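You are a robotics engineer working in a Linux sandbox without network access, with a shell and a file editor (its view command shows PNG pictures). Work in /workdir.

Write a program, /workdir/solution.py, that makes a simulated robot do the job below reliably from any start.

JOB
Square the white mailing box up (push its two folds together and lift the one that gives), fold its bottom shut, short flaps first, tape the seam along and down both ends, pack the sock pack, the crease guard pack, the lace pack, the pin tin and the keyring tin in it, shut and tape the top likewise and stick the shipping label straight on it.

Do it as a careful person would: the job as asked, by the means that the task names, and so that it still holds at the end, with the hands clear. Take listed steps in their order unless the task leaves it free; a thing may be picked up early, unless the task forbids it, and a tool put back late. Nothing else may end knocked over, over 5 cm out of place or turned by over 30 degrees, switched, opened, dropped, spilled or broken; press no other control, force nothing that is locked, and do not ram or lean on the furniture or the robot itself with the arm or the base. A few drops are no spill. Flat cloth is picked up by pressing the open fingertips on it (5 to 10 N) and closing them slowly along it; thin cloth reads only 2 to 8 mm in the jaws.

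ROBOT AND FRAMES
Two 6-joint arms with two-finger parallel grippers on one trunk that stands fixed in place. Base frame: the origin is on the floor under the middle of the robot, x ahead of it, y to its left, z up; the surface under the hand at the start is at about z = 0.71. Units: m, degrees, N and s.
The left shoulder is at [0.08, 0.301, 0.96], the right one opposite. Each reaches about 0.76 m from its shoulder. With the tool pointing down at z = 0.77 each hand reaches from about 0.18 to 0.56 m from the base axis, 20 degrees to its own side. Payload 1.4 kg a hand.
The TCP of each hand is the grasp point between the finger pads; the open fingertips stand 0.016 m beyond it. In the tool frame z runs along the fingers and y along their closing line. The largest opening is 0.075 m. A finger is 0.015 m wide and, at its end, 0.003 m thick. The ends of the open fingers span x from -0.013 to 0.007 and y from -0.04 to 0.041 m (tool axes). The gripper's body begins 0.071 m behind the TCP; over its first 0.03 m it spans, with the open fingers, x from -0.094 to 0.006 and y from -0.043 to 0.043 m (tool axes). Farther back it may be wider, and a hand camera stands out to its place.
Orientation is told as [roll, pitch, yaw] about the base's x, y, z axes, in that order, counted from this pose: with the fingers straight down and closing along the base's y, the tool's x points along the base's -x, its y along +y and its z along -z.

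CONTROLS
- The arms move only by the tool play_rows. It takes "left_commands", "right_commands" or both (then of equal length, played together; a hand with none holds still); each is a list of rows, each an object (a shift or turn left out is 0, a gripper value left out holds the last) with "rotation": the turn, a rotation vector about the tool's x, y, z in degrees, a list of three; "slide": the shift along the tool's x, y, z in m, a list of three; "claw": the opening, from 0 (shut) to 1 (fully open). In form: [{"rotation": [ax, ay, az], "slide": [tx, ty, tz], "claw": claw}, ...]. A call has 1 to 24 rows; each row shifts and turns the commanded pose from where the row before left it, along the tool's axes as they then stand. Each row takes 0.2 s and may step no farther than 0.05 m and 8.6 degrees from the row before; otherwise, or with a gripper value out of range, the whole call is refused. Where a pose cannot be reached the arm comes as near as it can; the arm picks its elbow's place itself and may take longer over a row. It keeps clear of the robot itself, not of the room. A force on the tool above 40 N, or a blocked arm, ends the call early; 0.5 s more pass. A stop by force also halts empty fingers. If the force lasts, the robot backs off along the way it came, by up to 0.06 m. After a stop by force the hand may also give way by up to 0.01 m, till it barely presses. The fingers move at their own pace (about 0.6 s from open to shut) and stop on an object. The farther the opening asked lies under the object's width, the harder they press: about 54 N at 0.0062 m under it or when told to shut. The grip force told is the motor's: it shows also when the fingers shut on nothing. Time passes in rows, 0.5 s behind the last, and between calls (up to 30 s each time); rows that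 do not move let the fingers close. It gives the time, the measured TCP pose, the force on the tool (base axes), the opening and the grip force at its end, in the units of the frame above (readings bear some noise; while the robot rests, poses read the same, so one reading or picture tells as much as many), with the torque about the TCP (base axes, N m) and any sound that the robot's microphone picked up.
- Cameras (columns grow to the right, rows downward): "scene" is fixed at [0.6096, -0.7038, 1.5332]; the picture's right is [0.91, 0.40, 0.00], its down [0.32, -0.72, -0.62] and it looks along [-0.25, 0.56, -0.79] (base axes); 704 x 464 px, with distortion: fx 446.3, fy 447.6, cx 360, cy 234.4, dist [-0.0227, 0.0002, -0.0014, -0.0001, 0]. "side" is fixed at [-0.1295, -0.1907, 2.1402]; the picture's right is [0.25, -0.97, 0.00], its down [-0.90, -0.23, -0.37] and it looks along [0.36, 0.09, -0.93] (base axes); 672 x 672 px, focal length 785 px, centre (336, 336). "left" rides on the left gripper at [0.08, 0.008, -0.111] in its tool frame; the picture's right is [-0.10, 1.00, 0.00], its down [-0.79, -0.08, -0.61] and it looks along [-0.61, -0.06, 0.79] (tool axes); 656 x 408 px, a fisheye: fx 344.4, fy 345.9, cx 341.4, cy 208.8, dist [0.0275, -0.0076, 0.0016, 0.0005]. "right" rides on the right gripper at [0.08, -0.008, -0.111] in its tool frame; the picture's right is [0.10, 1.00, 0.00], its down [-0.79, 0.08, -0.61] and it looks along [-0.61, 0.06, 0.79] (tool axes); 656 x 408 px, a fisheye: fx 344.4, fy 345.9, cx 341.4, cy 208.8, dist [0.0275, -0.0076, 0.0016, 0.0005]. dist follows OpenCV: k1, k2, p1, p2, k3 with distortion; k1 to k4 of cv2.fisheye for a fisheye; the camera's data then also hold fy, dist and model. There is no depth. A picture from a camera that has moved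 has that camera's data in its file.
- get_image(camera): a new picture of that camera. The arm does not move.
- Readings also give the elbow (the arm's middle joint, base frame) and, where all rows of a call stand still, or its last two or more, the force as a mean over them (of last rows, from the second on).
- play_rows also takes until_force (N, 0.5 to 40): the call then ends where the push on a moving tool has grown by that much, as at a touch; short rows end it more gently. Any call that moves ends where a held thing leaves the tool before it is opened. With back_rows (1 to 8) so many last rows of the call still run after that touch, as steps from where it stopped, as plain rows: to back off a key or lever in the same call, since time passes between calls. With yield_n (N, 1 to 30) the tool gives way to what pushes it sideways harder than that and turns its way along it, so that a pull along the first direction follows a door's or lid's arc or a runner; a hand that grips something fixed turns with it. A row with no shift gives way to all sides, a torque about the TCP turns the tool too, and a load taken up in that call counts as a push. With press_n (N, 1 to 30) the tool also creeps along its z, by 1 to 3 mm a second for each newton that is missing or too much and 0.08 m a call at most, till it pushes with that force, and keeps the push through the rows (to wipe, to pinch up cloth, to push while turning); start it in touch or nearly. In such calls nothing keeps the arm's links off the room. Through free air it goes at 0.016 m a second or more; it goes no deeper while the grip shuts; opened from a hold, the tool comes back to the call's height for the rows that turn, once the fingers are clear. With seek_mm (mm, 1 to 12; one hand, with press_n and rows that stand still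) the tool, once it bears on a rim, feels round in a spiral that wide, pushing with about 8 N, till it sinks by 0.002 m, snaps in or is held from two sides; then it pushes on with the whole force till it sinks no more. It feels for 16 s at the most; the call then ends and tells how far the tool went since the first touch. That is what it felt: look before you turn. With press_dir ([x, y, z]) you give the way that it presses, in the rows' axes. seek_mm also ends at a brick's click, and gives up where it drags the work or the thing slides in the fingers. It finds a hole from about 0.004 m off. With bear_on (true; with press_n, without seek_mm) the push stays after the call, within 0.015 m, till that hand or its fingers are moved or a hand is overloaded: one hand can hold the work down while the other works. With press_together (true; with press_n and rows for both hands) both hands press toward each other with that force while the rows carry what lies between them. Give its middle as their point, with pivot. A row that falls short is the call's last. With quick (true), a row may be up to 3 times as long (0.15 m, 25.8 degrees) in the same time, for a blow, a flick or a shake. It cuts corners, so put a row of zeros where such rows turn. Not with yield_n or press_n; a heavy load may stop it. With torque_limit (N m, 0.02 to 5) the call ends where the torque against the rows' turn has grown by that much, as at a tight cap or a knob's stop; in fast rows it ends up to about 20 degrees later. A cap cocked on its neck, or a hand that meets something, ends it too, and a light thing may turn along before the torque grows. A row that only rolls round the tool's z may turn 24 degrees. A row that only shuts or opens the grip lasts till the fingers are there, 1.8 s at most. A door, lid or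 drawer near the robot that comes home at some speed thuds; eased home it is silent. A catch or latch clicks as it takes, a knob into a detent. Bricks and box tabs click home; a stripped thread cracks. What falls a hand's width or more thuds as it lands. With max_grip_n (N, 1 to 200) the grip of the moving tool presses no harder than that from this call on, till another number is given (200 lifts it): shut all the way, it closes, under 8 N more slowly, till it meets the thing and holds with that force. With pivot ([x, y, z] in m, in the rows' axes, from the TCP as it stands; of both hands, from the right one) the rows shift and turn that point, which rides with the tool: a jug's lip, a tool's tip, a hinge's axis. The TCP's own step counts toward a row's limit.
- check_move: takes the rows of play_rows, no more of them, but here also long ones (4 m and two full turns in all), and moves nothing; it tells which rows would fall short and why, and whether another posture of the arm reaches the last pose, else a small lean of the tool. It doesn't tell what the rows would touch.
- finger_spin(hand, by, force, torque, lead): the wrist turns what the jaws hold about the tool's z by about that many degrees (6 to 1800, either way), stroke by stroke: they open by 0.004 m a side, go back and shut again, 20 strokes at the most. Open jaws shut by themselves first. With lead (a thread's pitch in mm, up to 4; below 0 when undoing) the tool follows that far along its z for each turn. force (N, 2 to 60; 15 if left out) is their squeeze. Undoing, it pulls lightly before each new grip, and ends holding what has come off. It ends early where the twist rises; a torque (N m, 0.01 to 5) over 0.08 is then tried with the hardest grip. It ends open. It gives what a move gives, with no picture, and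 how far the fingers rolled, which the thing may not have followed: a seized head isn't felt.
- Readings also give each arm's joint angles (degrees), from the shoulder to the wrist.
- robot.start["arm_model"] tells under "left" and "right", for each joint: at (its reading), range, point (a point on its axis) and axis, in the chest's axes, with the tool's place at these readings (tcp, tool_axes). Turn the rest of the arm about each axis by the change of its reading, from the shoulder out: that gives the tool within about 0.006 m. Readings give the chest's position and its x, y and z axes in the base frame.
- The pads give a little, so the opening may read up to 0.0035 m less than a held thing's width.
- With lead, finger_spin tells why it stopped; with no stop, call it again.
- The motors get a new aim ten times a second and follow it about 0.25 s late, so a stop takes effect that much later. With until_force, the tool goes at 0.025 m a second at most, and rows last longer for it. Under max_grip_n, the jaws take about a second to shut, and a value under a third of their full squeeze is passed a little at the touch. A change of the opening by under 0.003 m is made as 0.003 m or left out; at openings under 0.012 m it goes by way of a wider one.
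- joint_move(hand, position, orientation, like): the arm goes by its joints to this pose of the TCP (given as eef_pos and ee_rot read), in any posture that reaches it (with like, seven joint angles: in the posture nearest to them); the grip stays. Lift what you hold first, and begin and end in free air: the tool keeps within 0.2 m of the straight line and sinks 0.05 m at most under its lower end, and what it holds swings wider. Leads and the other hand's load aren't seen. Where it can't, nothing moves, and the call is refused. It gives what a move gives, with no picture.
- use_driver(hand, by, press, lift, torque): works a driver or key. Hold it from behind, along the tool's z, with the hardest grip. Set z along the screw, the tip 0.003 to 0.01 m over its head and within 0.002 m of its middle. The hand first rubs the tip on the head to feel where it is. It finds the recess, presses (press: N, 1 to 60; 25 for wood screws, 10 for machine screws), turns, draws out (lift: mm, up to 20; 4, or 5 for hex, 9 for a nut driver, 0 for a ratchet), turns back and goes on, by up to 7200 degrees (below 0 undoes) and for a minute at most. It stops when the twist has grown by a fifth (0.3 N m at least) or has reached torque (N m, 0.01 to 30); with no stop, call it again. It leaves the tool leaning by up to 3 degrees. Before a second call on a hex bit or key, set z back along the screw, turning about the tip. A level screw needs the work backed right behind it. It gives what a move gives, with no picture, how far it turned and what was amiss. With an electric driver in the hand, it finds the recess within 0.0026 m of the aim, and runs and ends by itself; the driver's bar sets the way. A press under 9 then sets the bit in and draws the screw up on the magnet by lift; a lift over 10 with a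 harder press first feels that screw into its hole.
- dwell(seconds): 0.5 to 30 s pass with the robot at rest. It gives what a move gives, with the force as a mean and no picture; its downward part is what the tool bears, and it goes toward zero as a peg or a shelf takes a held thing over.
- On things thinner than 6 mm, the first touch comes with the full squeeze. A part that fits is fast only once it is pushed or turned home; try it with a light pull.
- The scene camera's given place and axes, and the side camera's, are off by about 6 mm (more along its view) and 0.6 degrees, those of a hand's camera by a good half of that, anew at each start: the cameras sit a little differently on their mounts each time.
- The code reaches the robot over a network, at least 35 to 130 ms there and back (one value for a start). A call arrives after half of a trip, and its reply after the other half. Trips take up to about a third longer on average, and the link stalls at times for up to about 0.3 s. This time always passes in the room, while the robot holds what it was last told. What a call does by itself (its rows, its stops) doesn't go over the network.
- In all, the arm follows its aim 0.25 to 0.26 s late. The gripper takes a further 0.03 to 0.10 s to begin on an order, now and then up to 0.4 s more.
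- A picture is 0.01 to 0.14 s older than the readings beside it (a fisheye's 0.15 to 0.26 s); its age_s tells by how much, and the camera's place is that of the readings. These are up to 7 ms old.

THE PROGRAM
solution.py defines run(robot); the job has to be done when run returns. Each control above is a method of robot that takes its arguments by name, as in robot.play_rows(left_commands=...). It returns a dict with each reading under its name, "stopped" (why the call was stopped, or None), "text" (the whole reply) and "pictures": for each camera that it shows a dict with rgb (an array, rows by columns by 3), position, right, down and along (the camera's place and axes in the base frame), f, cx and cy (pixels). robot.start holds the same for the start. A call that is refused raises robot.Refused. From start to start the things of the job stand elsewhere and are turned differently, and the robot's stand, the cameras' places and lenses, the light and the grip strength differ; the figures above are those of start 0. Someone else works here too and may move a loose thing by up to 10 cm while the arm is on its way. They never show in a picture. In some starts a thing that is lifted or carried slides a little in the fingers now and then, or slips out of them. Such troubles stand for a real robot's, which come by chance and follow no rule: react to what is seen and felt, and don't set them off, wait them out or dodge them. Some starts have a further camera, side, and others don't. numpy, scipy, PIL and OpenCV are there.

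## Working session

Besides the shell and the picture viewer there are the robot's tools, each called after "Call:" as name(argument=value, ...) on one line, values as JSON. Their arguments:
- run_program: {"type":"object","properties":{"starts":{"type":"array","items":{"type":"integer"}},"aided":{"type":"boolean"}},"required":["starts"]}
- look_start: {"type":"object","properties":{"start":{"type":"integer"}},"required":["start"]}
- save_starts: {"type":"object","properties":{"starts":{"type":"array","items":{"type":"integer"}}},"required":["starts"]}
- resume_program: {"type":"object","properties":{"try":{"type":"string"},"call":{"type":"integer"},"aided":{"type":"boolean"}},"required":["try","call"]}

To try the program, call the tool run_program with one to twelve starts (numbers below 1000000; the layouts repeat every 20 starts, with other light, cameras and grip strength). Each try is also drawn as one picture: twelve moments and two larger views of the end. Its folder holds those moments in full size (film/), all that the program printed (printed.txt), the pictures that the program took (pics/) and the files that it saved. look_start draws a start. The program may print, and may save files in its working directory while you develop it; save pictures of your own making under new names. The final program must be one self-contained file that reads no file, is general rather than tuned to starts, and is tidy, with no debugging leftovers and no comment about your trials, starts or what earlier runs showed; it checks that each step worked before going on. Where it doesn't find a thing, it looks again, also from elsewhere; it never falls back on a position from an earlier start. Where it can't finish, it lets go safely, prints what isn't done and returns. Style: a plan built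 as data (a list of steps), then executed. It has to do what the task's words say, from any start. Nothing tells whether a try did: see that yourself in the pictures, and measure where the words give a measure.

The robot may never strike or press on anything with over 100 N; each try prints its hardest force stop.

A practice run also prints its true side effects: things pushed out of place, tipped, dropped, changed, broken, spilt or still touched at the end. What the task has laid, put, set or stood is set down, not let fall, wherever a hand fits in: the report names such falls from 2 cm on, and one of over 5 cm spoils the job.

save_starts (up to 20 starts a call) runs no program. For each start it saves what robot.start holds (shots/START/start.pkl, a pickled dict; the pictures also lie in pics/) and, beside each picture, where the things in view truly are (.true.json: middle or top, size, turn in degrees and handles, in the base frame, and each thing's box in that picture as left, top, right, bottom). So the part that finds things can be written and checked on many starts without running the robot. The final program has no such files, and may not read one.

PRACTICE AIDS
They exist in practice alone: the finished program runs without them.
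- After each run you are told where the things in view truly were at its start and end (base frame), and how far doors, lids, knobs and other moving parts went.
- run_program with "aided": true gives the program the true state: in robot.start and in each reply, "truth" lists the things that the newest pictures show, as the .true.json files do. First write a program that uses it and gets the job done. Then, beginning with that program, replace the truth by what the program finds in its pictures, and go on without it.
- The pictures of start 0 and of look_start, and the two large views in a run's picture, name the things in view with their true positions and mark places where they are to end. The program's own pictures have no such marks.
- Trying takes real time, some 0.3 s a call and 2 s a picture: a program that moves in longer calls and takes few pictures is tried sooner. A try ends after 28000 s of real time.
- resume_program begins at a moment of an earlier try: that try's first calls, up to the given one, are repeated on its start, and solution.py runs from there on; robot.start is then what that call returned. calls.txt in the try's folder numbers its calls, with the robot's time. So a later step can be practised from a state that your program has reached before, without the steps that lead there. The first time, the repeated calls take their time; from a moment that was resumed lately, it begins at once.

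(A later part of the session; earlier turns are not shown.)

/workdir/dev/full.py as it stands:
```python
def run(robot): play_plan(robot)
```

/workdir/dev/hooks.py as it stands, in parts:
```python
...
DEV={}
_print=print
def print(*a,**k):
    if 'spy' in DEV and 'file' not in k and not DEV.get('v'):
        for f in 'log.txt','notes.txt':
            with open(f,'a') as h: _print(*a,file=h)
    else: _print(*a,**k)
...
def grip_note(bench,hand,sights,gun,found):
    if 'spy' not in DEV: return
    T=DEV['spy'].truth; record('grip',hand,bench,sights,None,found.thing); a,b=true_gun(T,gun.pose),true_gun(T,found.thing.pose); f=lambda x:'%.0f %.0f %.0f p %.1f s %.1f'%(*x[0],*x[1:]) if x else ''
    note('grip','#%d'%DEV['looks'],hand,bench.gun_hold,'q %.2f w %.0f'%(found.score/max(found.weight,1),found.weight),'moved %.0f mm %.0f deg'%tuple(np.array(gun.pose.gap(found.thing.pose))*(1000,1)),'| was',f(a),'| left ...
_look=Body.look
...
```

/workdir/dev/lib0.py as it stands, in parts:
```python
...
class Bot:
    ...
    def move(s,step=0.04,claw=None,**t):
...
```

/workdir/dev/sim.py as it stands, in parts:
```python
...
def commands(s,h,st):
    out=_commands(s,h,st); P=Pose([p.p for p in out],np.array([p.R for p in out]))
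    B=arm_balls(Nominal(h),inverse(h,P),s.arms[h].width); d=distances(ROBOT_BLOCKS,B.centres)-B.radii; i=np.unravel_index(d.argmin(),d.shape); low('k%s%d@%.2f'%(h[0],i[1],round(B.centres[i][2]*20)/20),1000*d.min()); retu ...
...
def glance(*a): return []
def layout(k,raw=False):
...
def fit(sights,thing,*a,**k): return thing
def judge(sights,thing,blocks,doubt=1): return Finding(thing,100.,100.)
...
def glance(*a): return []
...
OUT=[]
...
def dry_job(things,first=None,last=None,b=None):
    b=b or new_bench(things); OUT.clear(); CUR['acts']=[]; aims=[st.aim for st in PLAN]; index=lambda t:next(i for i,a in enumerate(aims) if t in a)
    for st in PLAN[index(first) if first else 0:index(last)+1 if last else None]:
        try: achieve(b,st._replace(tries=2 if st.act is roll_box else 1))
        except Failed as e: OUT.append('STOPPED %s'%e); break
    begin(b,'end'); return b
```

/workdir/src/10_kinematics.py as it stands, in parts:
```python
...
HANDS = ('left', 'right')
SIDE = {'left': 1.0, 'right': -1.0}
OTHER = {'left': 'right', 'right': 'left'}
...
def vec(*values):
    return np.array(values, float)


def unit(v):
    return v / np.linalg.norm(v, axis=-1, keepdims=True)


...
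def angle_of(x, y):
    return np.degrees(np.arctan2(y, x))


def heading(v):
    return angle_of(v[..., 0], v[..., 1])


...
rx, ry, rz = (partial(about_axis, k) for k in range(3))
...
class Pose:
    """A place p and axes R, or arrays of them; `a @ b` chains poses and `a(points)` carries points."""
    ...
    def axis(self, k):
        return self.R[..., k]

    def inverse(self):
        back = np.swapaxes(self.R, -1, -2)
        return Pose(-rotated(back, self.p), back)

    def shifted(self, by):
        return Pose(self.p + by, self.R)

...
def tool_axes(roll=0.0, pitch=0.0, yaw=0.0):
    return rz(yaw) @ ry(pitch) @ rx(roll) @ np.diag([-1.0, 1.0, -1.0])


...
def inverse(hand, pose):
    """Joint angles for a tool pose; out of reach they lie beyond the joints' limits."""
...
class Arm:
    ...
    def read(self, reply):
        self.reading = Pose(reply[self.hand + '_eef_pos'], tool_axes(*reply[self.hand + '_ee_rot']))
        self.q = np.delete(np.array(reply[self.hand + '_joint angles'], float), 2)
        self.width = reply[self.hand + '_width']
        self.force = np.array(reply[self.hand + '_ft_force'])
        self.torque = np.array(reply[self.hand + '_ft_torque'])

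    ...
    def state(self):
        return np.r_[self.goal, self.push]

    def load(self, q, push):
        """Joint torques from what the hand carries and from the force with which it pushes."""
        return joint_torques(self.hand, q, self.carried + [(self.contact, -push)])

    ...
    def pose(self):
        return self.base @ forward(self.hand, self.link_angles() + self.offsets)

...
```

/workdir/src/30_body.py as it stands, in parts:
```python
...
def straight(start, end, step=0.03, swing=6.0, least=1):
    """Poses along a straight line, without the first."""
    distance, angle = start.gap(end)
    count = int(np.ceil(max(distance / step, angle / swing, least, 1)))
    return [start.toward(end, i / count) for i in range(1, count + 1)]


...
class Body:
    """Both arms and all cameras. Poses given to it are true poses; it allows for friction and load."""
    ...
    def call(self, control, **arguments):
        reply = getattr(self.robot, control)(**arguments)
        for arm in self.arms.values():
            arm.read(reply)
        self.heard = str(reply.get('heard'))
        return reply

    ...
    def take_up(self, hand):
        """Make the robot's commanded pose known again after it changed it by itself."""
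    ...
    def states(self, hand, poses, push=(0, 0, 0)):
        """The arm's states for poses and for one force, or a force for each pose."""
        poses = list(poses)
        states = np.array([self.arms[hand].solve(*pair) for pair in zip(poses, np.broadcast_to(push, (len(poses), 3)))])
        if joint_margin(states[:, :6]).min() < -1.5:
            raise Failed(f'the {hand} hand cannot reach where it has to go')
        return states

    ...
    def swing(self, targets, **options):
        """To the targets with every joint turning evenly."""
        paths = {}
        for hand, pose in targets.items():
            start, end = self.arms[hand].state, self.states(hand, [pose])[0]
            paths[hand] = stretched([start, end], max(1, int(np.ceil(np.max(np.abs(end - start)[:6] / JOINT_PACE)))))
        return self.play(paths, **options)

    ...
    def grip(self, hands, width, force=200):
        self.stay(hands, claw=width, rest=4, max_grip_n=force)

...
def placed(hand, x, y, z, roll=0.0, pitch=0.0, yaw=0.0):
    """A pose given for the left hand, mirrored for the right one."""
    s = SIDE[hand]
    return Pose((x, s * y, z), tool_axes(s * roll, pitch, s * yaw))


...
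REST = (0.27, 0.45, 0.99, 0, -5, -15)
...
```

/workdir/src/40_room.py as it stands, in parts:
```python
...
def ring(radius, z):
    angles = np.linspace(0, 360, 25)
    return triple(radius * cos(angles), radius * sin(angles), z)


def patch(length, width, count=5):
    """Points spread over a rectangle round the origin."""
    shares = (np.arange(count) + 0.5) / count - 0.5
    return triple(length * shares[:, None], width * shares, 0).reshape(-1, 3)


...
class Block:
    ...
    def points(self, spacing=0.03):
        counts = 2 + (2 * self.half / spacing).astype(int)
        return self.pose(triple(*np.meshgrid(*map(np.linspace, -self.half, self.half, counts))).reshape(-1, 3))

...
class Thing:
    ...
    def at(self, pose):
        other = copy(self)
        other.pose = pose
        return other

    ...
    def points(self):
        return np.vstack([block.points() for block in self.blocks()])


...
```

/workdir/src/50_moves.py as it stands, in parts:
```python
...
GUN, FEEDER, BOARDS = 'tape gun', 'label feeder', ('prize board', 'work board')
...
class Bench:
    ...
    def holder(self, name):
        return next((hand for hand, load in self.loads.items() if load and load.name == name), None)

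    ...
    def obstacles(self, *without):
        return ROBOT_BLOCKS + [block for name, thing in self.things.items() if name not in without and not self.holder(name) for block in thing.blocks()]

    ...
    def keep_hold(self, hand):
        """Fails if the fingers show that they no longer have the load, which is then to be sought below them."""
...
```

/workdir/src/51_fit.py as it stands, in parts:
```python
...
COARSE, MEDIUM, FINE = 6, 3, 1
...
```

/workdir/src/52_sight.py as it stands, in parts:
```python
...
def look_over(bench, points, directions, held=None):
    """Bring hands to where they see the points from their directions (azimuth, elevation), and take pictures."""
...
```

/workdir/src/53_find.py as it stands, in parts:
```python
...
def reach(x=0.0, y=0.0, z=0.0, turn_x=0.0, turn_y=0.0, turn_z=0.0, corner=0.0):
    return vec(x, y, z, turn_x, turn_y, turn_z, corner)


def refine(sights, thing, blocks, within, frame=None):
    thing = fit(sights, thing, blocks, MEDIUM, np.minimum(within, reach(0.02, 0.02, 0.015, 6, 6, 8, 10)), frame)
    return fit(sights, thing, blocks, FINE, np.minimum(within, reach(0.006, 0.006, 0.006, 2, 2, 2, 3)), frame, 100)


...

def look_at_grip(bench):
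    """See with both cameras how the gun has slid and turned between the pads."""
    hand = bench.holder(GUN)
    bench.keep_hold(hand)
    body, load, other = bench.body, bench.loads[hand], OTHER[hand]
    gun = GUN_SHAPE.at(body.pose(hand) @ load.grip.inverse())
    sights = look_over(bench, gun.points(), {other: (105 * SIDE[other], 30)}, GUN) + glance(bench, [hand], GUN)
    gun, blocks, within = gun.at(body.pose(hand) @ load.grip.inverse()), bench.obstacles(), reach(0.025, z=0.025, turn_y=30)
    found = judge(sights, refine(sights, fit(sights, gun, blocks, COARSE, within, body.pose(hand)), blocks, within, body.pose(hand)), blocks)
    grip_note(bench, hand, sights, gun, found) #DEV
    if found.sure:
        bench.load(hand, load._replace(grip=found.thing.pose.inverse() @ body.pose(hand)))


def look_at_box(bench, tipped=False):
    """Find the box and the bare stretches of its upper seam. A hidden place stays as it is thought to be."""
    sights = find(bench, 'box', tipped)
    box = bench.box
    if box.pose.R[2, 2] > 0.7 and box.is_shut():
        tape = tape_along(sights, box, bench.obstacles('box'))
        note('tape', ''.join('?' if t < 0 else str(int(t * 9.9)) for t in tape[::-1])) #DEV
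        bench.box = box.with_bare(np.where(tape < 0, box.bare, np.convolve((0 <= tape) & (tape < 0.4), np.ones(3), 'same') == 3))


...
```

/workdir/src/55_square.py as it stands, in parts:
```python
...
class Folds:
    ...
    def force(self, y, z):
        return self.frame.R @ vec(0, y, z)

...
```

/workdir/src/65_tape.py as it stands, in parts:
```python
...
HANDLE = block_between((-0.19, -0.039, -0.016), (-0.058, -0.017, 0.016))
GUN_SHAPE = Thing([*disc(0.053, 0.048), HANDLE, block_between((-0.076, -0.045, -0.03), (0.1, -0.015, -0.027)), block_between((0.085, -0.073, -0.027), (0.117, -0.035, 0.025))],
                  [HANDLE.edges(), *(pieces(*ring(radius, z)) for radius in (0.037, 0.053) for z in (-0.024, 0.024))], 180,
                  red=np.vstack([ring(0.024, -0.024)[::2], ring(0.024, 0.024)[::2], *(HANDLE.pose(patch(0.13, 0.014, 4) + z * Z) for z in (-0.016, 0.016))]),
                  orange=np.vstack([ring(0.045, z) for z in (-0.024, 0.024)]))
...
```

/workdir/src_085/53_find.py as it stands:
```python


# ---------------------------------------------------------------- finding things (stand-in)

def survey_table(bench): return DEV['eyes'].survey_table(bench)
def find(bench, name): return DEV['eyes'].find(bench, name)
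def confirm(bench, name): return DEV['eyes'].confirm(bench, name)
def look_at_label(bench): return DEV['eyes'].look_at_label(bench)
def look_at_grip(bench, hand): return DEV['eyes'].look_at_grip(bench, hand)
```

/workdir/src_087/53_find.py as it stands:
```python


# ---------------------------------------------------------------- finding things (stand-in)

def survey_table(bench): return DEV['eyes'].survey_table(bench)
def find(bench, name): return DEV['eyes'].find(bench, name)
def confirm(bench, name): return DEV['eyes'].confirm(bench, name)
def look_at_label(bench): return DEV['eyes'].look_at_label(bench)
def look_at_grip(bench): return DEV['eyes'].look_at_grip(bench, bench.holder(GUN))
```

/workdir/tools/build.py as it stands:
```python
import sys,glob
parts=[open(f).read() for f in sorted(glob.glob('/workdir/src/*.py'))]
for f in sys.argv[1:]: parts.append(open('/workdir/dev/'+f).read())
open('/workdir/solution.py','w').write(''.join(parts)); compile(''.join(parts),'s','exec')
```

```bash
cd /workdir && cat > dev/probe_reset.py <<'EOF'
def run(robot):
    body=Body(robot); R=tool_axes(0,0,0)
    def say(tag):
        r=body.call('dwell',seconds=0.5)
        _print(tag,*['%s gap %s F %s'%(h[0],((a.aim.p-a.reading.p)*1000).round(),a.force.round()) for h,a in body.arms.items()],sep=' | ')
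    up={'left':Pose((0.26,0.62,0.80),tool_axes(0,0,30)),'right':Pose((0.25,-0.20,0.80),tool_axes(0,0,0))}
    body.swing({h:placed(h,*REST) for h in HANDS},claw=0)
    body.swing(up,rest=3); say('up')
    def press(): body.move({'left':up['left'].shifted(-0.092*Z)},step=0.01,rest=2); say('pressed')
    def lift(): body.move({'left':up['left']},step=0.01,rest=3); say('lifted')
    press(); lift(); press()
    body.take_up('right'); say('after joint_move of right'); lift()
    body.take_up('left'); body.move({'left':up['left']},rest=2); say('resynced'); press()
    # a stop of the right hand by until_force
    rows=body.rows({'right':body.states('right',straight(up['right'],up['right'].shifted(-0.1*Z),0.01))})
    r=body.call('play_rows',right_commands=rows['right'],until_force=8); _print(r['stopped'],[k for k in r if 'stop' in k]); say('after until_force stop'); lift()
    body.take_up('right'); body.take_up('left'); body.move(up,rest=2); say('resynced'); press()
    # a blocked right arm: lean the fingers on the table and turn the wrist on
    lean=Pose((0.30,-0.20,0.76),tool_axes(0,-50,0)); body.move({'right':lean},rest=1)
    rows=body.rows({'right':body.states('right',straight(lean,Pose((0.24,-0.20,0.64),tool_axes(0,-25,0)),0.006))})
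    r=body.call('play_rows',right_commands=rows['right'][:24]); _print(r['stopped'],[k for k in r if 'stop' in k]); say('after block'); lift()
EOF
python3 tools/build.py hooks.py probe_reset.py && python3 - <<'EOF'
import json,glob
for f in glob.glob('/workdir/shots/0/pics/*scene*.true.json'):
    d=json.load(open(f)); d=d if isinstance(d,list) else d.get('things',d)
    for t in d: print(t['name'],t.get('centre'),t.get('size'))
EOF
```

```text
white mailing box [0.335, 0.035, 0.712] [0.24, 0.101, 0.004]
sock pack [0.445, 0.37, 0.735] [0.115, 0.052, 0.038]
white mailing box inside None [0.228, 0.158]
crease guard pack [0.35, 0.375, 0.733] [0.1, 0.05, 0.034]
lace pack [0.26, 0.38, 0.729] [0.085, 0.042, 0.026]
pin tin [0.405, 0.25, 0.729] [0.05, 0.05, 0.026]
keyring tin [0.29, 0.255, 0.727] [0.054, 0.054, 0.022]
shipping label [0.37, -0.512, 0.791] [0.076, 0.114, 0.0]
prize board [0.35, 0.325, 0.713] [0.25, 0.3, 0.006]
white mailing box back bottom flap [0.241, -0.135, 0.722] None
white mailing box front bottom flap [0.241, 0.035, 0.712] None
white mailing box left bottom flap [0.245, 0.07, 0.719] None
white mailing box back wall [0.335, -0.135, 0.722] None
white mailing box left wall [0.335, 0.07, 0.719] None
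white mailing box right bottom flap [0.245, -0.17, 0.715] None
white mailing box right wall [0.335, -0.17, 0.715] None
```

Call:
run_program(starts=[0], aided=true)

```text
start 0: the program ran to its end; ended at 63 s after 39 calls; force stops 0; side effects: none; picture: runs/090_start0/film.png
truly, at the start (base frame, m): white mailing box middle [0.335, 0.035, 0.712], turned -90.0 degrees; sock pack middle [0.445, 0.37, 0.735], turned -90.0 degrees; white mailing box inside top [0.29, 0.035, 0.798], turned -90.0 degrees; crease guard pack middle [0.35, 0.375, 0.733], turned -90.0 degrees; lace pack middle [0.26, 0.38, 0.729], turned -90.0 degrees; pin tin middle [0.405, 0.25, 0.729], turned -90.0 degrees; keyring tin middle [0.29, 0.255, 0.727], turned -90.0 degrees; shipping label middle [0.37, -0.512, 0.791], turned -90.0 degrees; prize board middle [0.35, 0.325, 0.713], turned -90.0 degrees; white mailing box back bottom flap middle [0.241, -0.135, 0.722], turned to 0.0 degrees (shut 90.0, open 0.0); white mailing box front bottom flap middle [0.241, 0.035, 0.712], turned to 0.0 degrees (shut 90.0, open 0.0); white mailing box left bottom flap middle [0.245, 0.07, 0.719], turned to 0.0 degrees (shut 90.0, open 0.0); white mailing box back wall middle [0.335, -0.135, 0.722], turned to 178.0 degrees (shut 90.0, open 0.0); white mailing box left wall middle [0.335, 0.07, 0.719], turned to 2.0 degrees (shut 90.0, open 0.0); white mailing box right bottom flap middle [0.245, -0.17, 0.715], turned to -0.0 degrees (shut 90.0, open 0.0); white mailing box right wall middle [0.335, -0.17, 0.715], turned to 2.0 degrees (shut 90.0, open 0.0)
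truly, at the end (base frame, m): white mailing box middle [0.335, 0.035, 0.712], turned -90.0 degrees; sock pack middle [0.445, 0.37, 0.735], turned -90.0 degrees; white mailing box inside top [0.29, 0.035, 0.798], turned -90.0 degrees; crease guard pack middle [0.35, 0.375, 0.733], turned -90.0 degrees; lace pack middle [0.26, 0.38, 0.729], turned -90.0 degrees; pin tin middle [0.405, 0.25, 0.729], turned -90.0 degrees; keyring tin middle [0.29, 0.255, 0.727], turned -90.0 degrees; shipping label middle [0.37, -0.512, 0.791], turned -90.0 degrees; white mailing box right bottom flap middle [0.245, -0.17, 0.715], turned to -0.0 degrees (shut 90.0, open 0.0); white mailing box right wall middle [0.335, -0.17, 0.715], turned to 2.0 degrees (shut 90.0, open 0.0); white mailing box back bottom flap middle [0.241, -0.135, 0.722], turned to 0.0 degrees (shut 90.0, open 0.0); white mailing box back wall middle [0.335, -0.135, 0.722], turned to 178.0 degrees (shut 90.0, open 0.0); white mailing box right top flap middle [0.425, -0.17, 0.715], turned to -0.0 degrees (shut 90.0, open 0.0); white mailing box back top flap middle [0.429, -0.135, 0.722], turned to 0.0 degrees (shut 90.0, open 0.0); red tape gun middle [0.363, -0.365, 0.745], turned 0.0 degrees; red t-shirt middle [0.474, 0.629, 0.75], its own corners (two of the hem, then the upper outer ends) [[0.555, 0.584, 0.716], [0.387, 0.559, 0.726], [0.41, 0.616, 0.715], [0.51, 0.629, 0.715]], the middle of its top edge [0.387, 0.689, 0.72], 19% lying open
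truly, parts that move: white mailing box back bottom flap turns from 90 (shut) to 0 (open) degrees: 0 at the start, 0 to 0 on the way, 0 at the end; white mailing box front bottom flap turns from 90 (shut) to 0 (open) degrees: 0 at the start, 0 to 0 on the way, 0 at the end; white mailing box left bottom flap turns from 90 (shut) to 0 (open) degrees: 0 at the start, 0 to 0 on the way, 0 at the end; white mailing box back wall turns from 90 (shut) to 0 (open) degrees: 178 at the start, 178 to 178 on the way, 178 at the end; white mailing box left wall turns from 90 (shut) to 0 (open) degrees: 2 at the start, 2 to 2 on the way, 2 at the end; white mailing box right bottom flap turns from 90 (shut) to 0 (open) degrees: -0 at the start, -0 to -0 on the way, -0 at the end; white mailing box right wall turns from 90 (shut) to 0 (open) degrees: 2 at the start, 2 to 2 on the way, 2 at the end; white mailing box right top flap turns from 90 (shut) to 0 (open) degrees: -0 at the start, -0 to -0 on the way, -0 at the end
up | l gap [ 1.  5. -5.] F [-2. -4.  1.] | r gap [-4. -2. -4.] F [0. 1. 1.]
pressed | l gap [-5. -5. -9.] F [-0.  1.  1.] | r gap [-3. -2. -4.] F [ 1. -2.  2.]
lifted | l gap [ 3.  8. 12.] F [-0.  0. -2.] | r gap [-3. -2. -4.] F [ 1. -1.  1.]
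pressed | l gap [-3. -3. -9.] F [-1. -1.  1.] | r gap [-3. -1. -3.] F [-1.  0.  1.]
after joint_move of right | l gap [-3. -3. -9.] F [-2. -2.  2.] | r gap [ 0.  0. -0.] F [ 0. -0.  1.]
lifted | l gap [ 3.  6. 12.] F [ 0.  1. -2.] | r gap [ 0.  0. -0.] F [-1.  0. -0.]
resynced | l gap [4. 1. 7.] F [ 3.  4. -1.] | r gap [ 0.  0. -0.] F [ 1. -0.  0.]
pressed | l gap [-0. -5. -9.] F [-1. -2.  2.] | r gap [ 0.  0. -0.] F [ 0.  0. -0.]
None ['stopped']
after until_force stop | l gap [-0. -5. -8.] F [-1. -1.  2.] | r gap [-14.  -5. -62.] F [-0.  0.  2.]
lifted | l gap [ 6.  5. 12.] F [ 1.  0. -3.] | r gap [-13.  -5. -62.] F [-0.  0.  2.]
resynced | l gap [2. 6. 9.] F [ 2.  2. -3.] | r gap [4. 2. 4.] F [-0. -0. -1.]
pressed | l gap [-3. -3. -8.] F [-0.  0.  2.] | r gap [4. 2. 4.] F [ 0. -1. -1.]
None ['stopped']
after block | l gap [-3. -3. -7.] F [ 0. -1.  2.] | r gap [ -44.    3. -153.] F [ 0. -0. -0.]
lifted | l gap [ 4.  6. 13.] F [-0.  1. -1.] | r gap [ -44.    3. -153.] F [ 0. -0.  1.]
```

```bash
cd /workdir && cat > dev/probe_reset.py <<'EOF'
def run(robot):
    body=Body(robot)
    def say(tag):
        r=body.call('dwell',seconds=0.5)
        _print(tag,*['%s z %.3f gap %s F %s'%(h[0],a.reading.p[2],((a.aim.p-a.reading.p)*1000).round(),a.force.round()) for h,a in body.arms.items()],sep=' | ')
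    up={'left':Pose((0.33,0.10,0.79),tool_axes(0,0,0)),'right':Pose((0.36,-0.18,0.79),tool_axes(55,0,0))}
    body.swing({h:placed(h,*REST) for h in HANDS},claw=0)
    body.swing({h:p.shifted(0.1*Z) for h,p in up.items()}); body.move(up,rest=3); say('up')
    def press(): body.move({'left':up['left'].shifted(-0.075*Z)},step=0.01,rest=2); say('pressed')
    def lift(): body.move({'left':up['left']},step=0.01,rest=3); say('lifted')
    press(); lift(); press()
    body.take_up('right'); say('after joint_move of right'); lift()
    body.take_up('left'); body.move(up,rest=2); say('resynced'); press()
    rows=body.rows({'right':body.states('right',straight(up['right'],up['right'].shifted(-0.17*Z),0.01))})
    r=body.call('play_rows',right_commands=rows['right'][:24]); _print(len(rows['right']),r['text'][:400]); say('after block'); lift()
EOF
python3 tools/build.py hooks.py probe_reset.py
```

```text
(no output)
```

Call:
run_program(starts=[0], aided=true)

```text
start 0: the program ran to its end; ended at 44 s after 25 calls; force stops 1, the hardest at 44 N; side effects: prize carton back is still touched; picture: runs/091_start0/film.png
truly, at the start (base frame, m): white mailing box middle [0.335, 0.035, 0.712], turned -90.0 degrees; sock pack middle [0.445, 0.37, 0.735], turned -90.0 degrees; white mailing box inside top [0.29, 0.035, 0.798], turned -90.0 degrees; crease guard pack middle [0.35, 0.375, 0.733], turned -90.0 degrees; lace pack middle [0.26, 0.38, 0.729], turned -90.0 degrees; pin tin middle [0.405, 0.25, 0.729], turned -90.0 degrees; keyring tin middle [0.29, 0.255, 0.727], turned -90.0 degrees; shipping label middle [0.37, -0.512, 0.791], turned -90.0 degrees; prize board middle [0.35, 0.325, 0.713], turned -90.0 degrees; white mailing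 box back bottom flap middle [0.241, -0.135, 0.722], turned to 0.0 degrees (shut 90.0, open 0.0); white mailing box front bottom flap middle [0.241, 0.035, 0.712], turned to 0.0 degrees (shut 90.0, open 0.0); white mailing box left bottom flap middle [0.245, 0.07, 0.719], turned to 0.0 degrees (shut 90.0, open 0.0); white mailing box back wall middle [0.335, -0.135, 0.722], turned to 178.0 degrees (shut 90.0, open 0.0); white mailing box left wall middle [0.335, 0.07, 0.719], turned to 2.0 degrees (shut 90.0, open 0.0); white mailing box right bottom flap middle [0.245, -0.17, 0.715], turned to -0.0 degrees (shut 90.0, open 0.0); white mailing box right wall middle [0.335, -0.17, 0.715], turned to 2.0 degrees (shut 90.0, open 0.0)
truly, at the end (base frame, m): white mailing box middle [0.331, 0.035, 0.713], turned -87.0 degrees; sock pack middle [0.445, 0.37, 0.735], turned -90.0 degrees; white mailing box inside top [0.287, 0.032, 0.8], turned -87.0 degrees; crease guard pack middle [0.35, 0.375, 0.733], turned -90.0 degrees; lace pack middle [0.26, 0.38, 0.729], turned -90.0 degrees; pin tin middle [0.405, 0.25, 0.729], turned -90.0 degrees; keyring tin middle [0.29, 0.255, 0.727], turned -90.0 degrees; shipping label middle [0.37, -0.512, 0.791], turned -90.0 degrees; white mailing box right wall middle [0.342, -0.17, 0.714], turned to 2.0 degrees (shut 90.0, open 0.0); white mailing box back wall middle [0.34, -0.135, 0.721], turned to 178.0 degrees (shut 90.0, open 0.0); white mailing box back top flap middle [0.434, -0.13, 0.721], turned to 0.4 degrees (shut 90.0, open 0.0); white mailing box left wall middle [0.33, 0.07, 0.72], turned to 2.0 degrees (shut 90.0, open 0.0); white mailing box left top flap middle [0.42, 0.075, 0.72], turned to 0.0 degrees (shut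 90.0, open 0.0); white mailing box right bottom flap middle [0.252, -0.174, 0.714], turned to -0.0 degrees (shut 90.0, open 0.0); white mailing box left bottom flap middle [0.24, 0.066, 0.72], turned to 0.0 degrees (shut 90.0, open 0.0); white mailing box back bottom flap middle [0.246, -0.139, 0.721], turned to 0.0 degrees (shut 90.0, open 0.0)
truly, parts that move: white mailing box back bottom flap turns from 90 (shut) to 0 (open) degrees: 0 at the start, 0 to 0 on the way, 0 at the end; white mailing box front bottom flap turns from 90 (shut) to 0 (open) degrees: 0 at the start, 0 to 0 on the way, 0 at the end; white mailing box left bottom flap turns from 90 (shut) to 0 (open) degrees: 0 at the start, 0 to 0 on the way, 0 at the end; white mailing box back wall turns from 90 (shut) to 0 (open) degrees: 178 at the start, 178 to 178 on the way, 178 at the end; white mailing box left wall turns from 90 (shut) to 0 (open) degrees: 2 at the start, 2 to 2 on the way, 2 at the end; white mailing box right bottom flap turns from 90 (shut) to 0 (open) degrees: -0 at the start, -0 to -0 on the way, -0 at the end; white mailing box right wall turns from 90 (shut) to 0 (open) degrees: 2 at the start, 2 to 2 on the way, 2 at the end; white mailing box right top flap turns from 90 (shut) to 0 (open) degrees: -0 at the start, -0.1 to -0 on the way, -0.1 at the end
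up | l z 0.791 gap [-2.  3. -7.] F [-0. -1.  2.] | r z 0.792 gap [-4.  4. -4.] F [-0. -1.  2.]
pressed | l z 0.735 gap [ -9.   8. -24.] F [-2.  2. 14.] | r z 0.792 gap [-3.  3. -4.] F [-0. -1.  1.]
lifted | l z 0.791 gap [ 5. -2. 10.] F [ 0. -0. -3.] | r z 0.792 gap [-3.  3. -4.] F [-0. -1.  2.]
pressed | l z 0.735 gap [ -9.   8. -25.] F [-2.  2. 15.] | r z 0.792 gap [-3.  3. -4.] F [ 0. -1.  1.]
after joint_move of right | l z 0.735 gap [ -9.   8. -25.] F [-2.  2. 15.] | r z 0.792 gap [-0.  1. -0.] F [ 0. -0. -1.]
lifted | l z 0.789 gap [ 7. -3. 11.] F [-1.  0. -2.] | r z 0.792 gap [ 0.  1. -0.] F [0. 0. 0.]
resynced | l z 0.789 gap [ 3. -1.  8.] F [ 2. -2. -1.] | r z 0.793 gap [5. 1. 1.] F [-3.  1.  1.]
pressed | l z 0.735 gap [ -9.   7. -24.] F [-2.  2. 14.] | r z 0.793 gap [5. 1. 1.] F [-2.  1.  1.]
18 time: 39.6
left_eef_pos: [0.3307, 0.0945, 0.7364]
left_ee_rot: [-2.1, 0.5, 0.1]
left_ft_force: [0.2, -0.4, 2.7]
left_ft_torque: [-0.05, 0.0, -0.03]
left_width: 0.0
left_grip_force: 40.5
left_joint angles: [32.2, 41.9, 0.0, 107.5, 29.9, 87.9, 32.3]
left_elbow: [0.226, 0.1951, 1.1571]
right_eef_pos: [0.387, -0.1632, 0.735]
right_ee_rot: [67.1, 1.1, -1.9]
right_ft_force: [1.5, -1.3, 5.1]
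right_ft_tor
after block | l z 0.737 gap [ -5.   8. -26.] F [ 0. -0.  3.] | r z 0.736 gap [ -22.  -16. -117.] F [2. 0. 3.]
lifted | l z 0.814 gap [  1.   2. -13.] F [ 0. -1. -3.] | r z 0.735 gap [ -21.  -16. -116.] F [ 1. -1.  0.]
```

```bash
cd /workdir
grep -n "take_up" src/* dev/sim.py dev/hooks.py | cut -c1-160; sed -n 1,30p src/10_kinematics.py; python3 - <<'EOF'
import sys; sys.path.insert(0,'/workdir/tools'); from sub import sub
sub('30','''                for hand in rows:
                    self.take_up(hand)
                return False''','''                self.take_up()
                return False''')
sub('30','''    def take_up(self, hand):
        """Make the robot's commanded pose known again after it changed it by itself."""
        arm = self.arms[hand]
        reply = self.call('dwell', seconds=0.5)
        arm.aim, arm.goal, arm.push, arm.trim, arm.slide = arm.reading, arm.q, np.zeros(3), np.zeros(6), np.zeros(6)
        try:
            self.call('joint_move', hand=hand, position=list(reply[hand + '_eef_pos']),
                      orientation=list(reply[hand + '_ee_rot']), like=list(reply[hand + '_joint angles']))
        except self.robot.Refused:
            pass
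''','''    def take_up(self):
        """A stop changes the commanded poses of both arms. Make them known again, so that the arms stay where they are."""
        reply = self.call('dwell', seconds=0.5)
        for hand, arm in self.arms.items():
            arm.goal, arm.push, arm.trim, arm.slide = arm.q, np.zeros(3), np.zeros(6), np.zeros(6)
            arm.aim, = self.commands(hand, arm.state[None])
            angles = Rotation.from_matrix(arm.aim.R @ tool_axes(0, 0, 0)).as_euler('xyz', degrees=True)
            with suppress(self.robot.Refused):
                self.call('joint_move', hand=hand, position=arm.aim.p.tolist(), orientation=angles.tolist(), like=list(reply[hand + '_joint angles']))
''')
sub('65','''                  red=np.vstack([ring(0.024, -0.024)[::2], ring(0.024, 0.024)[::2], *(HANDLE.pose(patch(0.13, 0.014, 4) + z * Z) for z in (-0.016, 0.016))]),
                  orange=np.vstack([ring(0.045, z) for z in (-0.024, 0.024)]))''','''                  red=np.vstack([ring(0.024, -0.024)[::2], ring(0.024, 0.024)[::2], *(HANDLE.pose(patch(0.13, 0.014, 4) + z * Z) for z in (-0.016, 0.016)),
                                 *(HANDLE.pose(patch(0.13, 0.022, 4) @ rx(90) + y * Y) for y in (-0.0112, 0.0112))]),
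                  orange=np.vstack([*(ring(0.045, z) for z in (-0.024, 0.024)), *(ring(0.0535, z)[:14] for z in (-0.016, 0, 0.016))]))''')
EOF
cat dev/sim.py | head -70 | cut -c1-220
```

```text
src/30_body.py:94:                    self.take_up(hand)
src/30_body.py:102:    def take_up(self, hand):
from contextlib import suppress
from copy import copy
from functools import partial
from typing import Callable, NamedTuple

import cv2
import numpy as np
import scipy.sparse as sparse
from scipy.optimize import least_squares
from scipy.sparse.csgraph import connected_components
from scipy.spatial.transform import Rotation

cv2.setNumThreads(1)

# ---------------------------------------------------------------- geometry (m, degrees)

TABLE = 0.71
X, Y, Z = np.eye(3)
HANDS = ('left', 'right')
SIDE = {'left': 1.0, 'right': -1.0}
OTHER = {'left': 'right', 'right': 'left'}


class Failed(Exception):
    """A step did not reach its aim."""


def vec(*values):
    return np.array(values, float)

# offline perfect robot on any layout
exec(open('/workdir/dev/env.py').read()); exec(open('/workdir/dev/layouts.py').read())
class Nominal:
    offsets=np.zeros(6); base=Pose()
    def __init__(s,h): s.hand=h
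W={}; CUR={}
def low(k,v): W[k]=min(W.get(k,999),float(np.min(v)))
LIM={'j':4,'k':9,'r':5,'a':5}
def report():
    s=' '.join('%s %.0f'%kv for kv in sorted(W.items()) if kv[1]<LIM[kv[0][0]]); W.clear(); return s
_play=Body.play; _commands=Body.commands
def play(s,goals,claw=None,**kw):
    b=CUR['b']; count=max(len(x) for x in goals.values()); B={}; aim=DEV.get('aim','')
    if claw is not None:
        for h in goals: s.arms[h].width=s.robot.w[h]=s.robot.stop(h,claw[h] if isinstance(claw,dict) else claw)
    for h,a in s.arms.items():
        q=stretched([a.state,*goals.get(h,[a.state])],count)[:,:6]; B[h]=b.balls(h,q)
        if h in goals:
            skip=['box','table']+[n for n in b.things if n in aim or (n==FEEDER and 'label' in aim)]
            own=arm_balls(a,q,a.width); low('j'+h[0],joint_margin(q))
            for n,t in b.things.items():
                if n not in skip and not b.holder(n) and not (n in GOODS and 'stick' in aim): low('r'+h[0]+':'+n.split()[0],1000*(B[h] if 'pack' not in aim and 'gun' not in aim else own).without_tips().clear_of(t.blocks(
    if 1:
        ap=1000*B['left'].apart_from(B['right']); low('apart',ap)
        if ap.min()<-5 and 'gun' not in aim: OUT.append('   apart %.0f in '%ap.min()+'>'.join(f.name for f in traceback.extract_stack()[-6:-1]))
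    return _play(s,goals,claw,**kw)
def commands(s,h,st):
    out=_commands(s,h,st); P=Pose([p.p for p in out],np.array([p.R for p in out]))
    B=arm_balls(Nominal(h),inverse(h,P),s.arms[h].width); d=distances(ROBOT_BLOCKS,B.centres)-B.radii; i=np.unravel_index(d.argmin(),d.shape); low('k%s%d@%.2f'%(h[0],i[1],round(B.centres[i][2]*20)/20),1000*d.min()); retu
Body.play=play; Body.commands=commands
class Dry:
    Refused=KeyError
    def __init__(s,bench): s.b=bench; s.t=0; s.w={h:0.075 for h in HANDS}; s.n=0; bench.body.robot=s
    def stop(s,h,w):
        aim=DEV.get('aim',''); l=s.b.loads[h]
        if l: return max(w,l.width-.001)
        if 'gun' in aim: return max(w,.05 if h=='left' and CUR.get('hold')==BY_THE_ROLL else .022)
        for n,g in GOODS.items():
            if n in aim: return max(w,g.size[1]-.001)
        return w
    def reply(s):
        r={'stopped':None,'heard':'snap' if any(abs(np.hypot(*a.push[:2])-3.5)<.1 for a in s.b.body.arms.values()) else 'rip'}; s.n+=1
        for h,a in s.b.body.arms.items():
            P=forward(h,a.goal); e=Rotation.from_matrix(P.R@np.diag([-1.,1,-1])).as_euler('xyz',degrees=True)
            r.update({h+'_eef_pos':P.p,h+'_ee_rot':e,h+'_joint angles':np.insert(a.goal,2,0),h+'_width':s.w[h],h+'_ft_force':-a.push,h+'_ft_torque':0*Z})
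        return r
    def play_rows(s,**kw): s.t+=0.6+0.2*max(len(kw.get(h+'_commands',[])) for h in HANDS); return s.reply()
    def dwell(s,seconds): s.t+=seconds; return s.reply()
_gg=grip_gun
def grip_gun(b,gun,hold): CUR['hold']=hold; _gg(b,gun,hold)
_tg=[0]
def tip_gap(body): _tg[0]-=0.003; return _tg[0]
def glance(*a): return []
def layout(k,raw=False):
    T=layout_truth(k); L=T['shipping label']; lab=Pose(L['centre'],rz(L['yaw']+90))
    a=np.array([(.445,.37,0),(.35,.375,0),(.26,.38,0),(.405,.25,0),(.29,.255,0)])-(.35,.325,0); have=[i for i,n in enumerate(ITEMS) if n in T]
    bb=np.array([T[ITEMS[i]]['centre'] for i in have])*(1,1,0); a=a[have]; a0,b0=a-a.mean(0),bb-bb.mean(0)
    yaw=angle_of((a0*b0).sum(),cross(a0,b0)[:,2].sum()); board=Pose(bb.mean(0)-rz(yaw)@a.mean(0)+.713*Z,rz(yaw))
    sh=np.round(((lab.p[:2]-(.37,-.512))+(board.p[:2]-(.35,.325)))/2/.05)*.05
    mk=lambda P,yaw,size=None:dict(centre=P,yaw=yaw,size=size); y=L['yaw']
    T.update({'prize board':mk(board.p,yaw-90,(.25,.3,.006)),'tan work board':mk(lab((-.005,.072,-.078)),y,(.29,.35,.006)),'red tape gun':mk(lab((-.007,.147,-.046)),y+90),
              'mailing box leaflet':mk(vec(.603+sh[0],.03+sh[1],.843),-90)})
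    T.update(EXTRA.get(k,{}))
    return T if raw else {n:true_thing(n,T) for n in ALL()}
EXTRA=pload('/workdir/dev/extra.pkl') if os.path.exists('/workdir/dev/extra.pkl') else {}
def survey(body): return []
def take_stock(sights): return dict(CUR['things'])
def fit(sights,thing,*a,**k): return thing
def judge(sights,thing,blocks,doubt=1): return Finding(thing,100.,100.)
def locate(sights,guesses,*a): return Finding(guesses[0],100.,100.)
```

```bash
cd /workdir && python3 - <<'EOF'
import sys; sys.path.insert(0,'/workdir/tools'); from sub import sub
s=open('src/53_find.py').read()
a=s.index('def look_at_grip'); b=s.index('def look_at_box')
s=s[:a]+'''def look_at_grip(bench):
    """See with both cameras how the gun has slid and turned between the pads. The other hand looks about along the line in which they close."""
    hand = bench.holder(GUN)
    bench.keep_hold(hand)
    load, other, blocks = bench.loads[hand], OTHER[hand], bench.obstacles()
    for slant, within in (0.4, reach(0.025, z=0.025, turn_y=30)), (0, reach(0.04, z=0.04, turn_y=70)):
        tool = bench.body.pose(hand)
        gun = GUN_SHAPE.at(tool @ load.grip.inverse())
        way = max((tool.R @ (0, sign, slant) for sign in (1, -1)), key=lambda way: way @ (-0.3, SIDE[other], 1))
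        sights = look_over(bench, gun.points(), {other: (heading(way), angle_of(np.hypot(*way[:2]), way[2]))}, GUN) + glance(bench, [hand], GUN)
        rough = fit(sights, gun, blocks, COARSE, within, tool, count=300)
        found = max((judge(sights, refine(sights, start, blocks, within, tool), blocks, 0.5) for start in (gun, rough)), key=lambda finding: finding.score)
        grip_note(bench, hand, sights, gun, found) #DEV
        if found.sure:
            return bench.load(hand, load._replace(grip=found.thing.pose.inverse() @ tool))


'''+s[b:]
open('src/53_find.py','w').write(s)
sub('30','''    def take_up(self):''','''    def take_up(self):''')
EOF
sed -i "s/'| was',f(a),'| left',f(b))/'| was',f(a),'| left',f(b),'y %.2f'%unit(bench.body.pose(hand).inverse()(sights[0].view.pose.p)-bench.body.pose(hand).inverse()(gun.pose.p))[1])/" dev/hooks.py
sed -n 70,120p dev/sim.py | cut -c1-240; cat dev/t33.py
cat > dev/t41.py <<'EOF'
exec(open('/workdir/dev/sim.py').read())
RES=[]
def grip_note(bench,hand,sights,gun,found):
    o=OTHER[hand]; a=bench.body.arms[o]; cam=a.pose@a.mount; tool=bench.body.pose(hand)
    d=unit(tool.inverse()(cam.p)-tool.inverse()(gun.pose.p)); RES.append('%d:%.2f'%(bench.gun_hold,d[1]))
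for k in map(int,sys.argv[1:]):
    RES.clear(); dry_job(layout(k),last='whole bottom'); _print(k,*RES,' || '.join(o.strip()[:110] for o in OUT if o.startswith(('NO','STOP')) or 'apart' in o),flush=True)
EOF
export MALLOC_TRIM_THRESHOLD_=500000000 MALLOC_MMAP_THRESHOLD_=500000000; python3 tools/build.py hooks.py full.py; (python3 dev/t41.py 0 1 3 5 7 > /tmp/a.txt 2>&1 &  python3 dev/t41.py 9 12 15 17 18 >/tmp/b.txt 2>&1; wait); cat /tmp/a.txt /tmp/b.txt
```

```text
def locate(sights,guesses,*a): return Finding(guesses[0],100.,100.)
def read_box(s,f,bl): return Finding(f.thing.folded(SHORT_SIDES+LONG_SIDES,90.) if 'seam' in DEV['aim'] else f.thing,100.,100.)
def tape_along(*a): return -np.ones(len(SEAM))
def shares(*a): return [0.4]
def glance(*a): return []
_viewpoint=viewpoint
def viewpoint(b,hand,points,az,el,others):
    try: P=_viewpoint(b,hand,points,az,el,others)
    except Failed: OUT.append('NO VIEW %s %s'%(DEV['aim'],hand)); raise
    c=P@b.body.arms[hand].mount; L=b.body.lenses[hand]; d=c.p-(points.min(0)+points.max(0))/2; bl=b.obstacles()
    CUR.setdefault('views',[]).append((DEV['aim'],hand,az,el,heading(d),angle_of(np.hypot(*d[:2]),d[2]),np.linalg.norm(d),sample(L.free,L.pixels(c.inverse()(points))).mean(),b.box.pose.inverse()(c.p))); return P
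def new_bench(things):
    start=pickle.load(open('/workdir/shots/0/start.pkl','rb'))
    class R: pass
    r=R(); r.start=start; body=Body(r)
    for h,a in body.arms.items():
        a.mount=a.reading.inverse()@View(h,start['pictures'][h]).pose; a.goal=a.solve(placed(h,*REST))[:6]; a.q=a.goal; a.aim=forward(h,a.goal)
    b=CUR['b']=Bench(body); Dry(b); DEV.update(aim=''); CUR['things']=things; W.clear(); return b
OUT=[]
def begin(b,aim):
    r=report()
    if r: OUT.append('%s: %s'%(DEV['aim'],r))
    DEV['aim']=aim; CUR['acts']=CUR.get('acts',[])+[aim]
def note(*a,look=0,cams=0,verbose=0):
    if a[0] in('clamp','posture','packing','meet') and a[-1]<CUR.get('lim',0.1) or CUR.get('talk'): OUT.append('   %s| '%DEV['aim']+' '.join(map(fmt,a)))
def dry_job(things,first=None,last=None,b=None):
    b=b or new_bench(things); OUT.clear(); CUR['acts']=[]; aims=[st.aim for st in PLAN]; index=lambda t:next(i for i,a in enumerate(aims) if t in a)
    for st in PLAN[index(first) if first else 0:index(last)+1 if last else None]:
        try: achieve(b,st._replace(tries=2 if st.act is roll_box else 1))
        except Failed as e: OUT.append('STOPPED %s'%e); break
    begin(b,'end'); return b
exec(open('/workdir/dev/sim.py').read())
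for k in map(int,sys.argv[1:]):
    dry_job(layout(k)); print(k,' || '.join(o.strip()[:110] for o in OUT if o.startswith(('NO','STOP')) or 'apart' in o),flush=True)
pickle.dump(CUR['views'],open('/tmp/v_%s.pkl'%sys.argv[1],'wb'))
0 1:0.66 0:-0.94 0:-0.96 1:0.88 2:0.78 3:0.94 3:0.93 2:-0.87 take the tape gun in the left hand: apart -9 || take the tape gun in the right hand: apart -9 || put the tape gun back: apart -7
take the tape gun in the left hand: the left hand finds no place to look from
take the tape gun in the left hand: the left hand finds no place to look from
take the tape gun in the left hand: the left hand finds no place to look from
take the tape gun in the left hand: the left hand finds no place to look from
1 NO VIEW take the tape gun in the left hand left || NO VIEW take the tape gun in the left hand left || NO VIEW take the tape gun in the left hand left || NO VIEW take the tape gun in the left hand left || STOPPED could not take the tape gun in the left hand
take the tape gun in the left hand: the left hand finds no place to look from
take the tape gun in the left hand: the left hand finds no place to look from
take the tape gun in the left hand: the left hand finds no place to look from
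take the tape gun in the left hand: the left hand finds no place to look from
3 NO VIEW take the tape gun in the left hand left || NO VIEW take the tape gun in the left hand left || NO VIEW take the tape gun in the left hand left || NO VIEW take the tape gun in the left hand left || STOPPED could not take the tape gun in the left hand
take the tape gun in the left hand: the left hand finds no place to look from
take the tape gun in the left hand: the left hand finds no place to look from
take the tape gun in the left hand: the left hand finds no place to look from
5 1:0.94 0:-0.94 0:-0.94 1:0.89 2:0.80 3:0.93 3:0.93 2:-0.87 NO VIEW take the tape gun in the left hand left || NO VIEW take the tape gun in the left hand left || NO VIEW take the tape gun in the left hand left || take the tape gun in the left hand: apart -12 || take the tape gun in the right hand: apart -9 || put the tape gun back: apart -7
take the tape gun in the left hand: the left hand finds no place to look from
take the tape gun in the left hand: the left hand finds no place to look from
take the tape gun in the left hand: the left hand finds no place to look from
take the tape gun in the left hand: the left hand finds no place to look from
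7 NO VIEW take the tape gun in the left hand left || NO VIEW take the tape gun in the left hand left || NO VIEW take the tape gun in the left hand left || NO VIEW take the tape gun in the left hand left || STOPPED could not take the tape gun in the left hand
take the tape gun in the left hand: the left hand finds no place to look from
take the tape gun in the left hand: the left hand finds no place to look from
take the tape gun in the left hand: the left hand finds no place to look from
take the tape gun in the left hand: the left hand finds no place to look from
9 NO VIEW take the tape gun in the left hand left || NO VIEW take the tape gun in the left hand left || NO VIEW take the tape gun in the left hand left || NO VIEW take the tape gun in the left hand left || STOPPED could not take the tape gun in the left hand
12 1:0.52 0:-0.93 0:-0.81 1:0.88 2:0.88 3:0.93 3:0.93 2:-0.87 take the tape gun in the left hand: apart -10 kr30@0.85 5 || take the tape gun in the right hand: apart -8 || put the tape gun back: apart -7
15 1:0.75 0:-0.94 0:-0.91 1:0.89 2:0.78 3:0.93 3:0.90 2:-0.87 take the tape gun in the left hand: apart -12 || take the tape gun in the right hand: apart -9 || put the tape gun back: apart -7
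take the tape gun in the left hand: the left hand finds no place to look from
take the tape gun in the left hand: the left hand finds no place to look from
take the tape gun in the left hand: the left hand finds no place to look from
take the tape gun in the left hand: the left hand finds no place to look from
17 NO VIEW take the tape gun in the left hand left || NO VIEW take the tape gun in the left hand left || NO VIEW take the tape gun in the left hand left || NO VIEW take the tape gun in the left hand left || STOPPED could not take the tape gun in the left hand
take the tape gun in the left hand: the left hand finds no place to look from
take the tape gun in the left hand: the left hand finds no place to look from
18 1:0.62 0:-0.94 0:-0.96 1:0.89 2:0.93 3:0.93 3:0.98 2:-0.87 NO VIEW take the tape gun in the left hand left || NO VIEW take the tape gun in the left hand left || take the tape gun in the left hand: apart -9 || take the tape gun in the right hand: apart -8 || put the tape gun back: apart -6
```

```bash
cd /workdir && python3 - <<'EOF'
import sys; sys.path.insert(0,'/workdir/tools'); from sub import sub
s=open('src/53_find.py').read()
a=s.index('def look_at_grip'); b=s.index('def look_at_box')
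s=s[:a]+'''def look_at_grip(bench):
    """See with both cameras how the gun has slid and turned between the pads. The other hand looks about along the line in which they close."""
    hand = bench.holder(GUN)
    bench.keep_hold(hand)
    load, other, blocks, tool = bench.loads[hand], OTHER[hand], bench.obstacles(), bench.body.pose(hand)
    gun, side = GUN_SHAPE.at(tool @ load.grip.inverse()), vec(-0.3, SIDE[other], 0.5)
    line = tool.axis(1) * np.sign(tool.axis(1) @ (side + Z / 2))
    for share, within in (0.6, reach(0.025, z=0.025, turn_y=30)), (1.2, reach(0.04, z=0.04, turn_y=70)):
        with suppress(Failed):
            way = line + share * side
            direction = heading(way), angle_of(np.hypot(*way[:2]), way[2])
            sights = look_over(bench, gun.pose(patch(0.24, 0.1) - 0.04 * X), {other: direction}, GUN) + glance(bench, [hand], GUN)
            starts = gun, fit(sights, gun, blocks, COARSE, within, tool, count=300)
            found = max((judge(sights, refine(sights, start, blocks, within, tool), blocks, 0.5) for start in starts), key=lambda finding: finding.score)
            grip_note(bench, hand, sights, gun, found) #DEV
            if found.sure:
                return bench.load(hand, load._replace(grip=found.thing.pose.inverse() @ bench.body.pose(hand)))


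'''+s[b:]
open('src/53_find.py','w').write(s)
EOF
export MALLOC_TRIM_THRESHOLD_=500000000 MALLOC_MMAP_THRESHOLD_=500000000; python3 tools/build.py hooks.py full.py; (python3 dev/t41.py 0 1 3 5 7 > /tmp/a.txt 2>&1 &  python3 dev/t41.py 9 12 15 17 18 >/tmp/b.txt 2>&1; wait); cat /tmp/a.txt /tmp/b.txt | cut -c1-200
```

```text
0 1:0.77 0:-0.99 0:-0.97 1:0.98 2:-0.56 3:1.00 3:0.99 2:-0.98 take the tape gun in the left hand: apart -9 || take the tape gun in the right hand: apart -9 || put the tape gun back: apart -8
1 1:0.79 0:-0.99 0:-0.95 1:0.98 2:-0.61 3:1.00 3:0.98 2:-1.00 take the tape gun in the left hand: apart -9 || take the tape gun in the right hand: apart -7 || put the tape gun back: apart -9
3 1:0.68 0:-0.99 0:-0.97 1:0.96 2:-0.76 3:1.00 3:0.99 2:-0.99 take the tape gun in the left hand: apart -12 || take the tape gun in the right hand: apart -8 || put the tape gun back: apart -7 jr 4
5 1:0.59 0:-0.99 0:-0.96 1:0.98 2:0.84 3:0.99 3:0.99 2:-0.96 take the tape gun in the left hand: apart -10 || take the tape gun in the right hand: apart -9 || put the tape gun back: apart -6
7 1:0.77 0:-0.99 0:-0.97 1:0.96 2:0.86 3:0.99 3:0.99 2:-1.00 take the tape gun in the left hand: apart -10 jr 3 || take the tape gun in the right hand: apart -8 || put the tape gun back: apart -6 jr -
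9 1:0.59 0:-0.99 0:-0.96 1:0.98 2:0.80 3:1.00 3:0.99 2:-0.97 take the tape gun in the left hand: apart -7 || take the tape gun in the right hand: apart -8 || put the tape gun back: apart -8
12 1:0.74 0:-0.99 0:-0.97 1:0.96 2:0.77 3:1.00 3:0.99 2:-0.99 take the tape gun in the left hand: apart -10 kr30@0.85 5 || take the tape gun in the right hand: apart -9 || put the tape gun back: apart
15 1:0.59 0:-0.99 0:-0.96 1:0.98 2:0.84 3:0.99 3:0.99 2:-1.00 take the tape gun in the left hand: apart -8 || take the tape gun in the right hand: apart -9 || put the tape gun back: apart -7
17 1:0.75 0:-0.99 0:-0.93 1:0.97 2:-0.43 3:1.00 3:0.99 2:-0.99 take the tape gun in the left hand: apart -12 || take the tape gun in the right hand: apart -7 || put the tape gun back: apart -8 jr 4
18 1:0.66 0:-0.99 0:-0.96 1:0.95 2:-0.53 3:1.00 3:0.99 2:-0.96 take the tape gun in the left hand: apart -8 || take the tape gun in the right hand: apart -9 || put the tape gun back: apart -6
```

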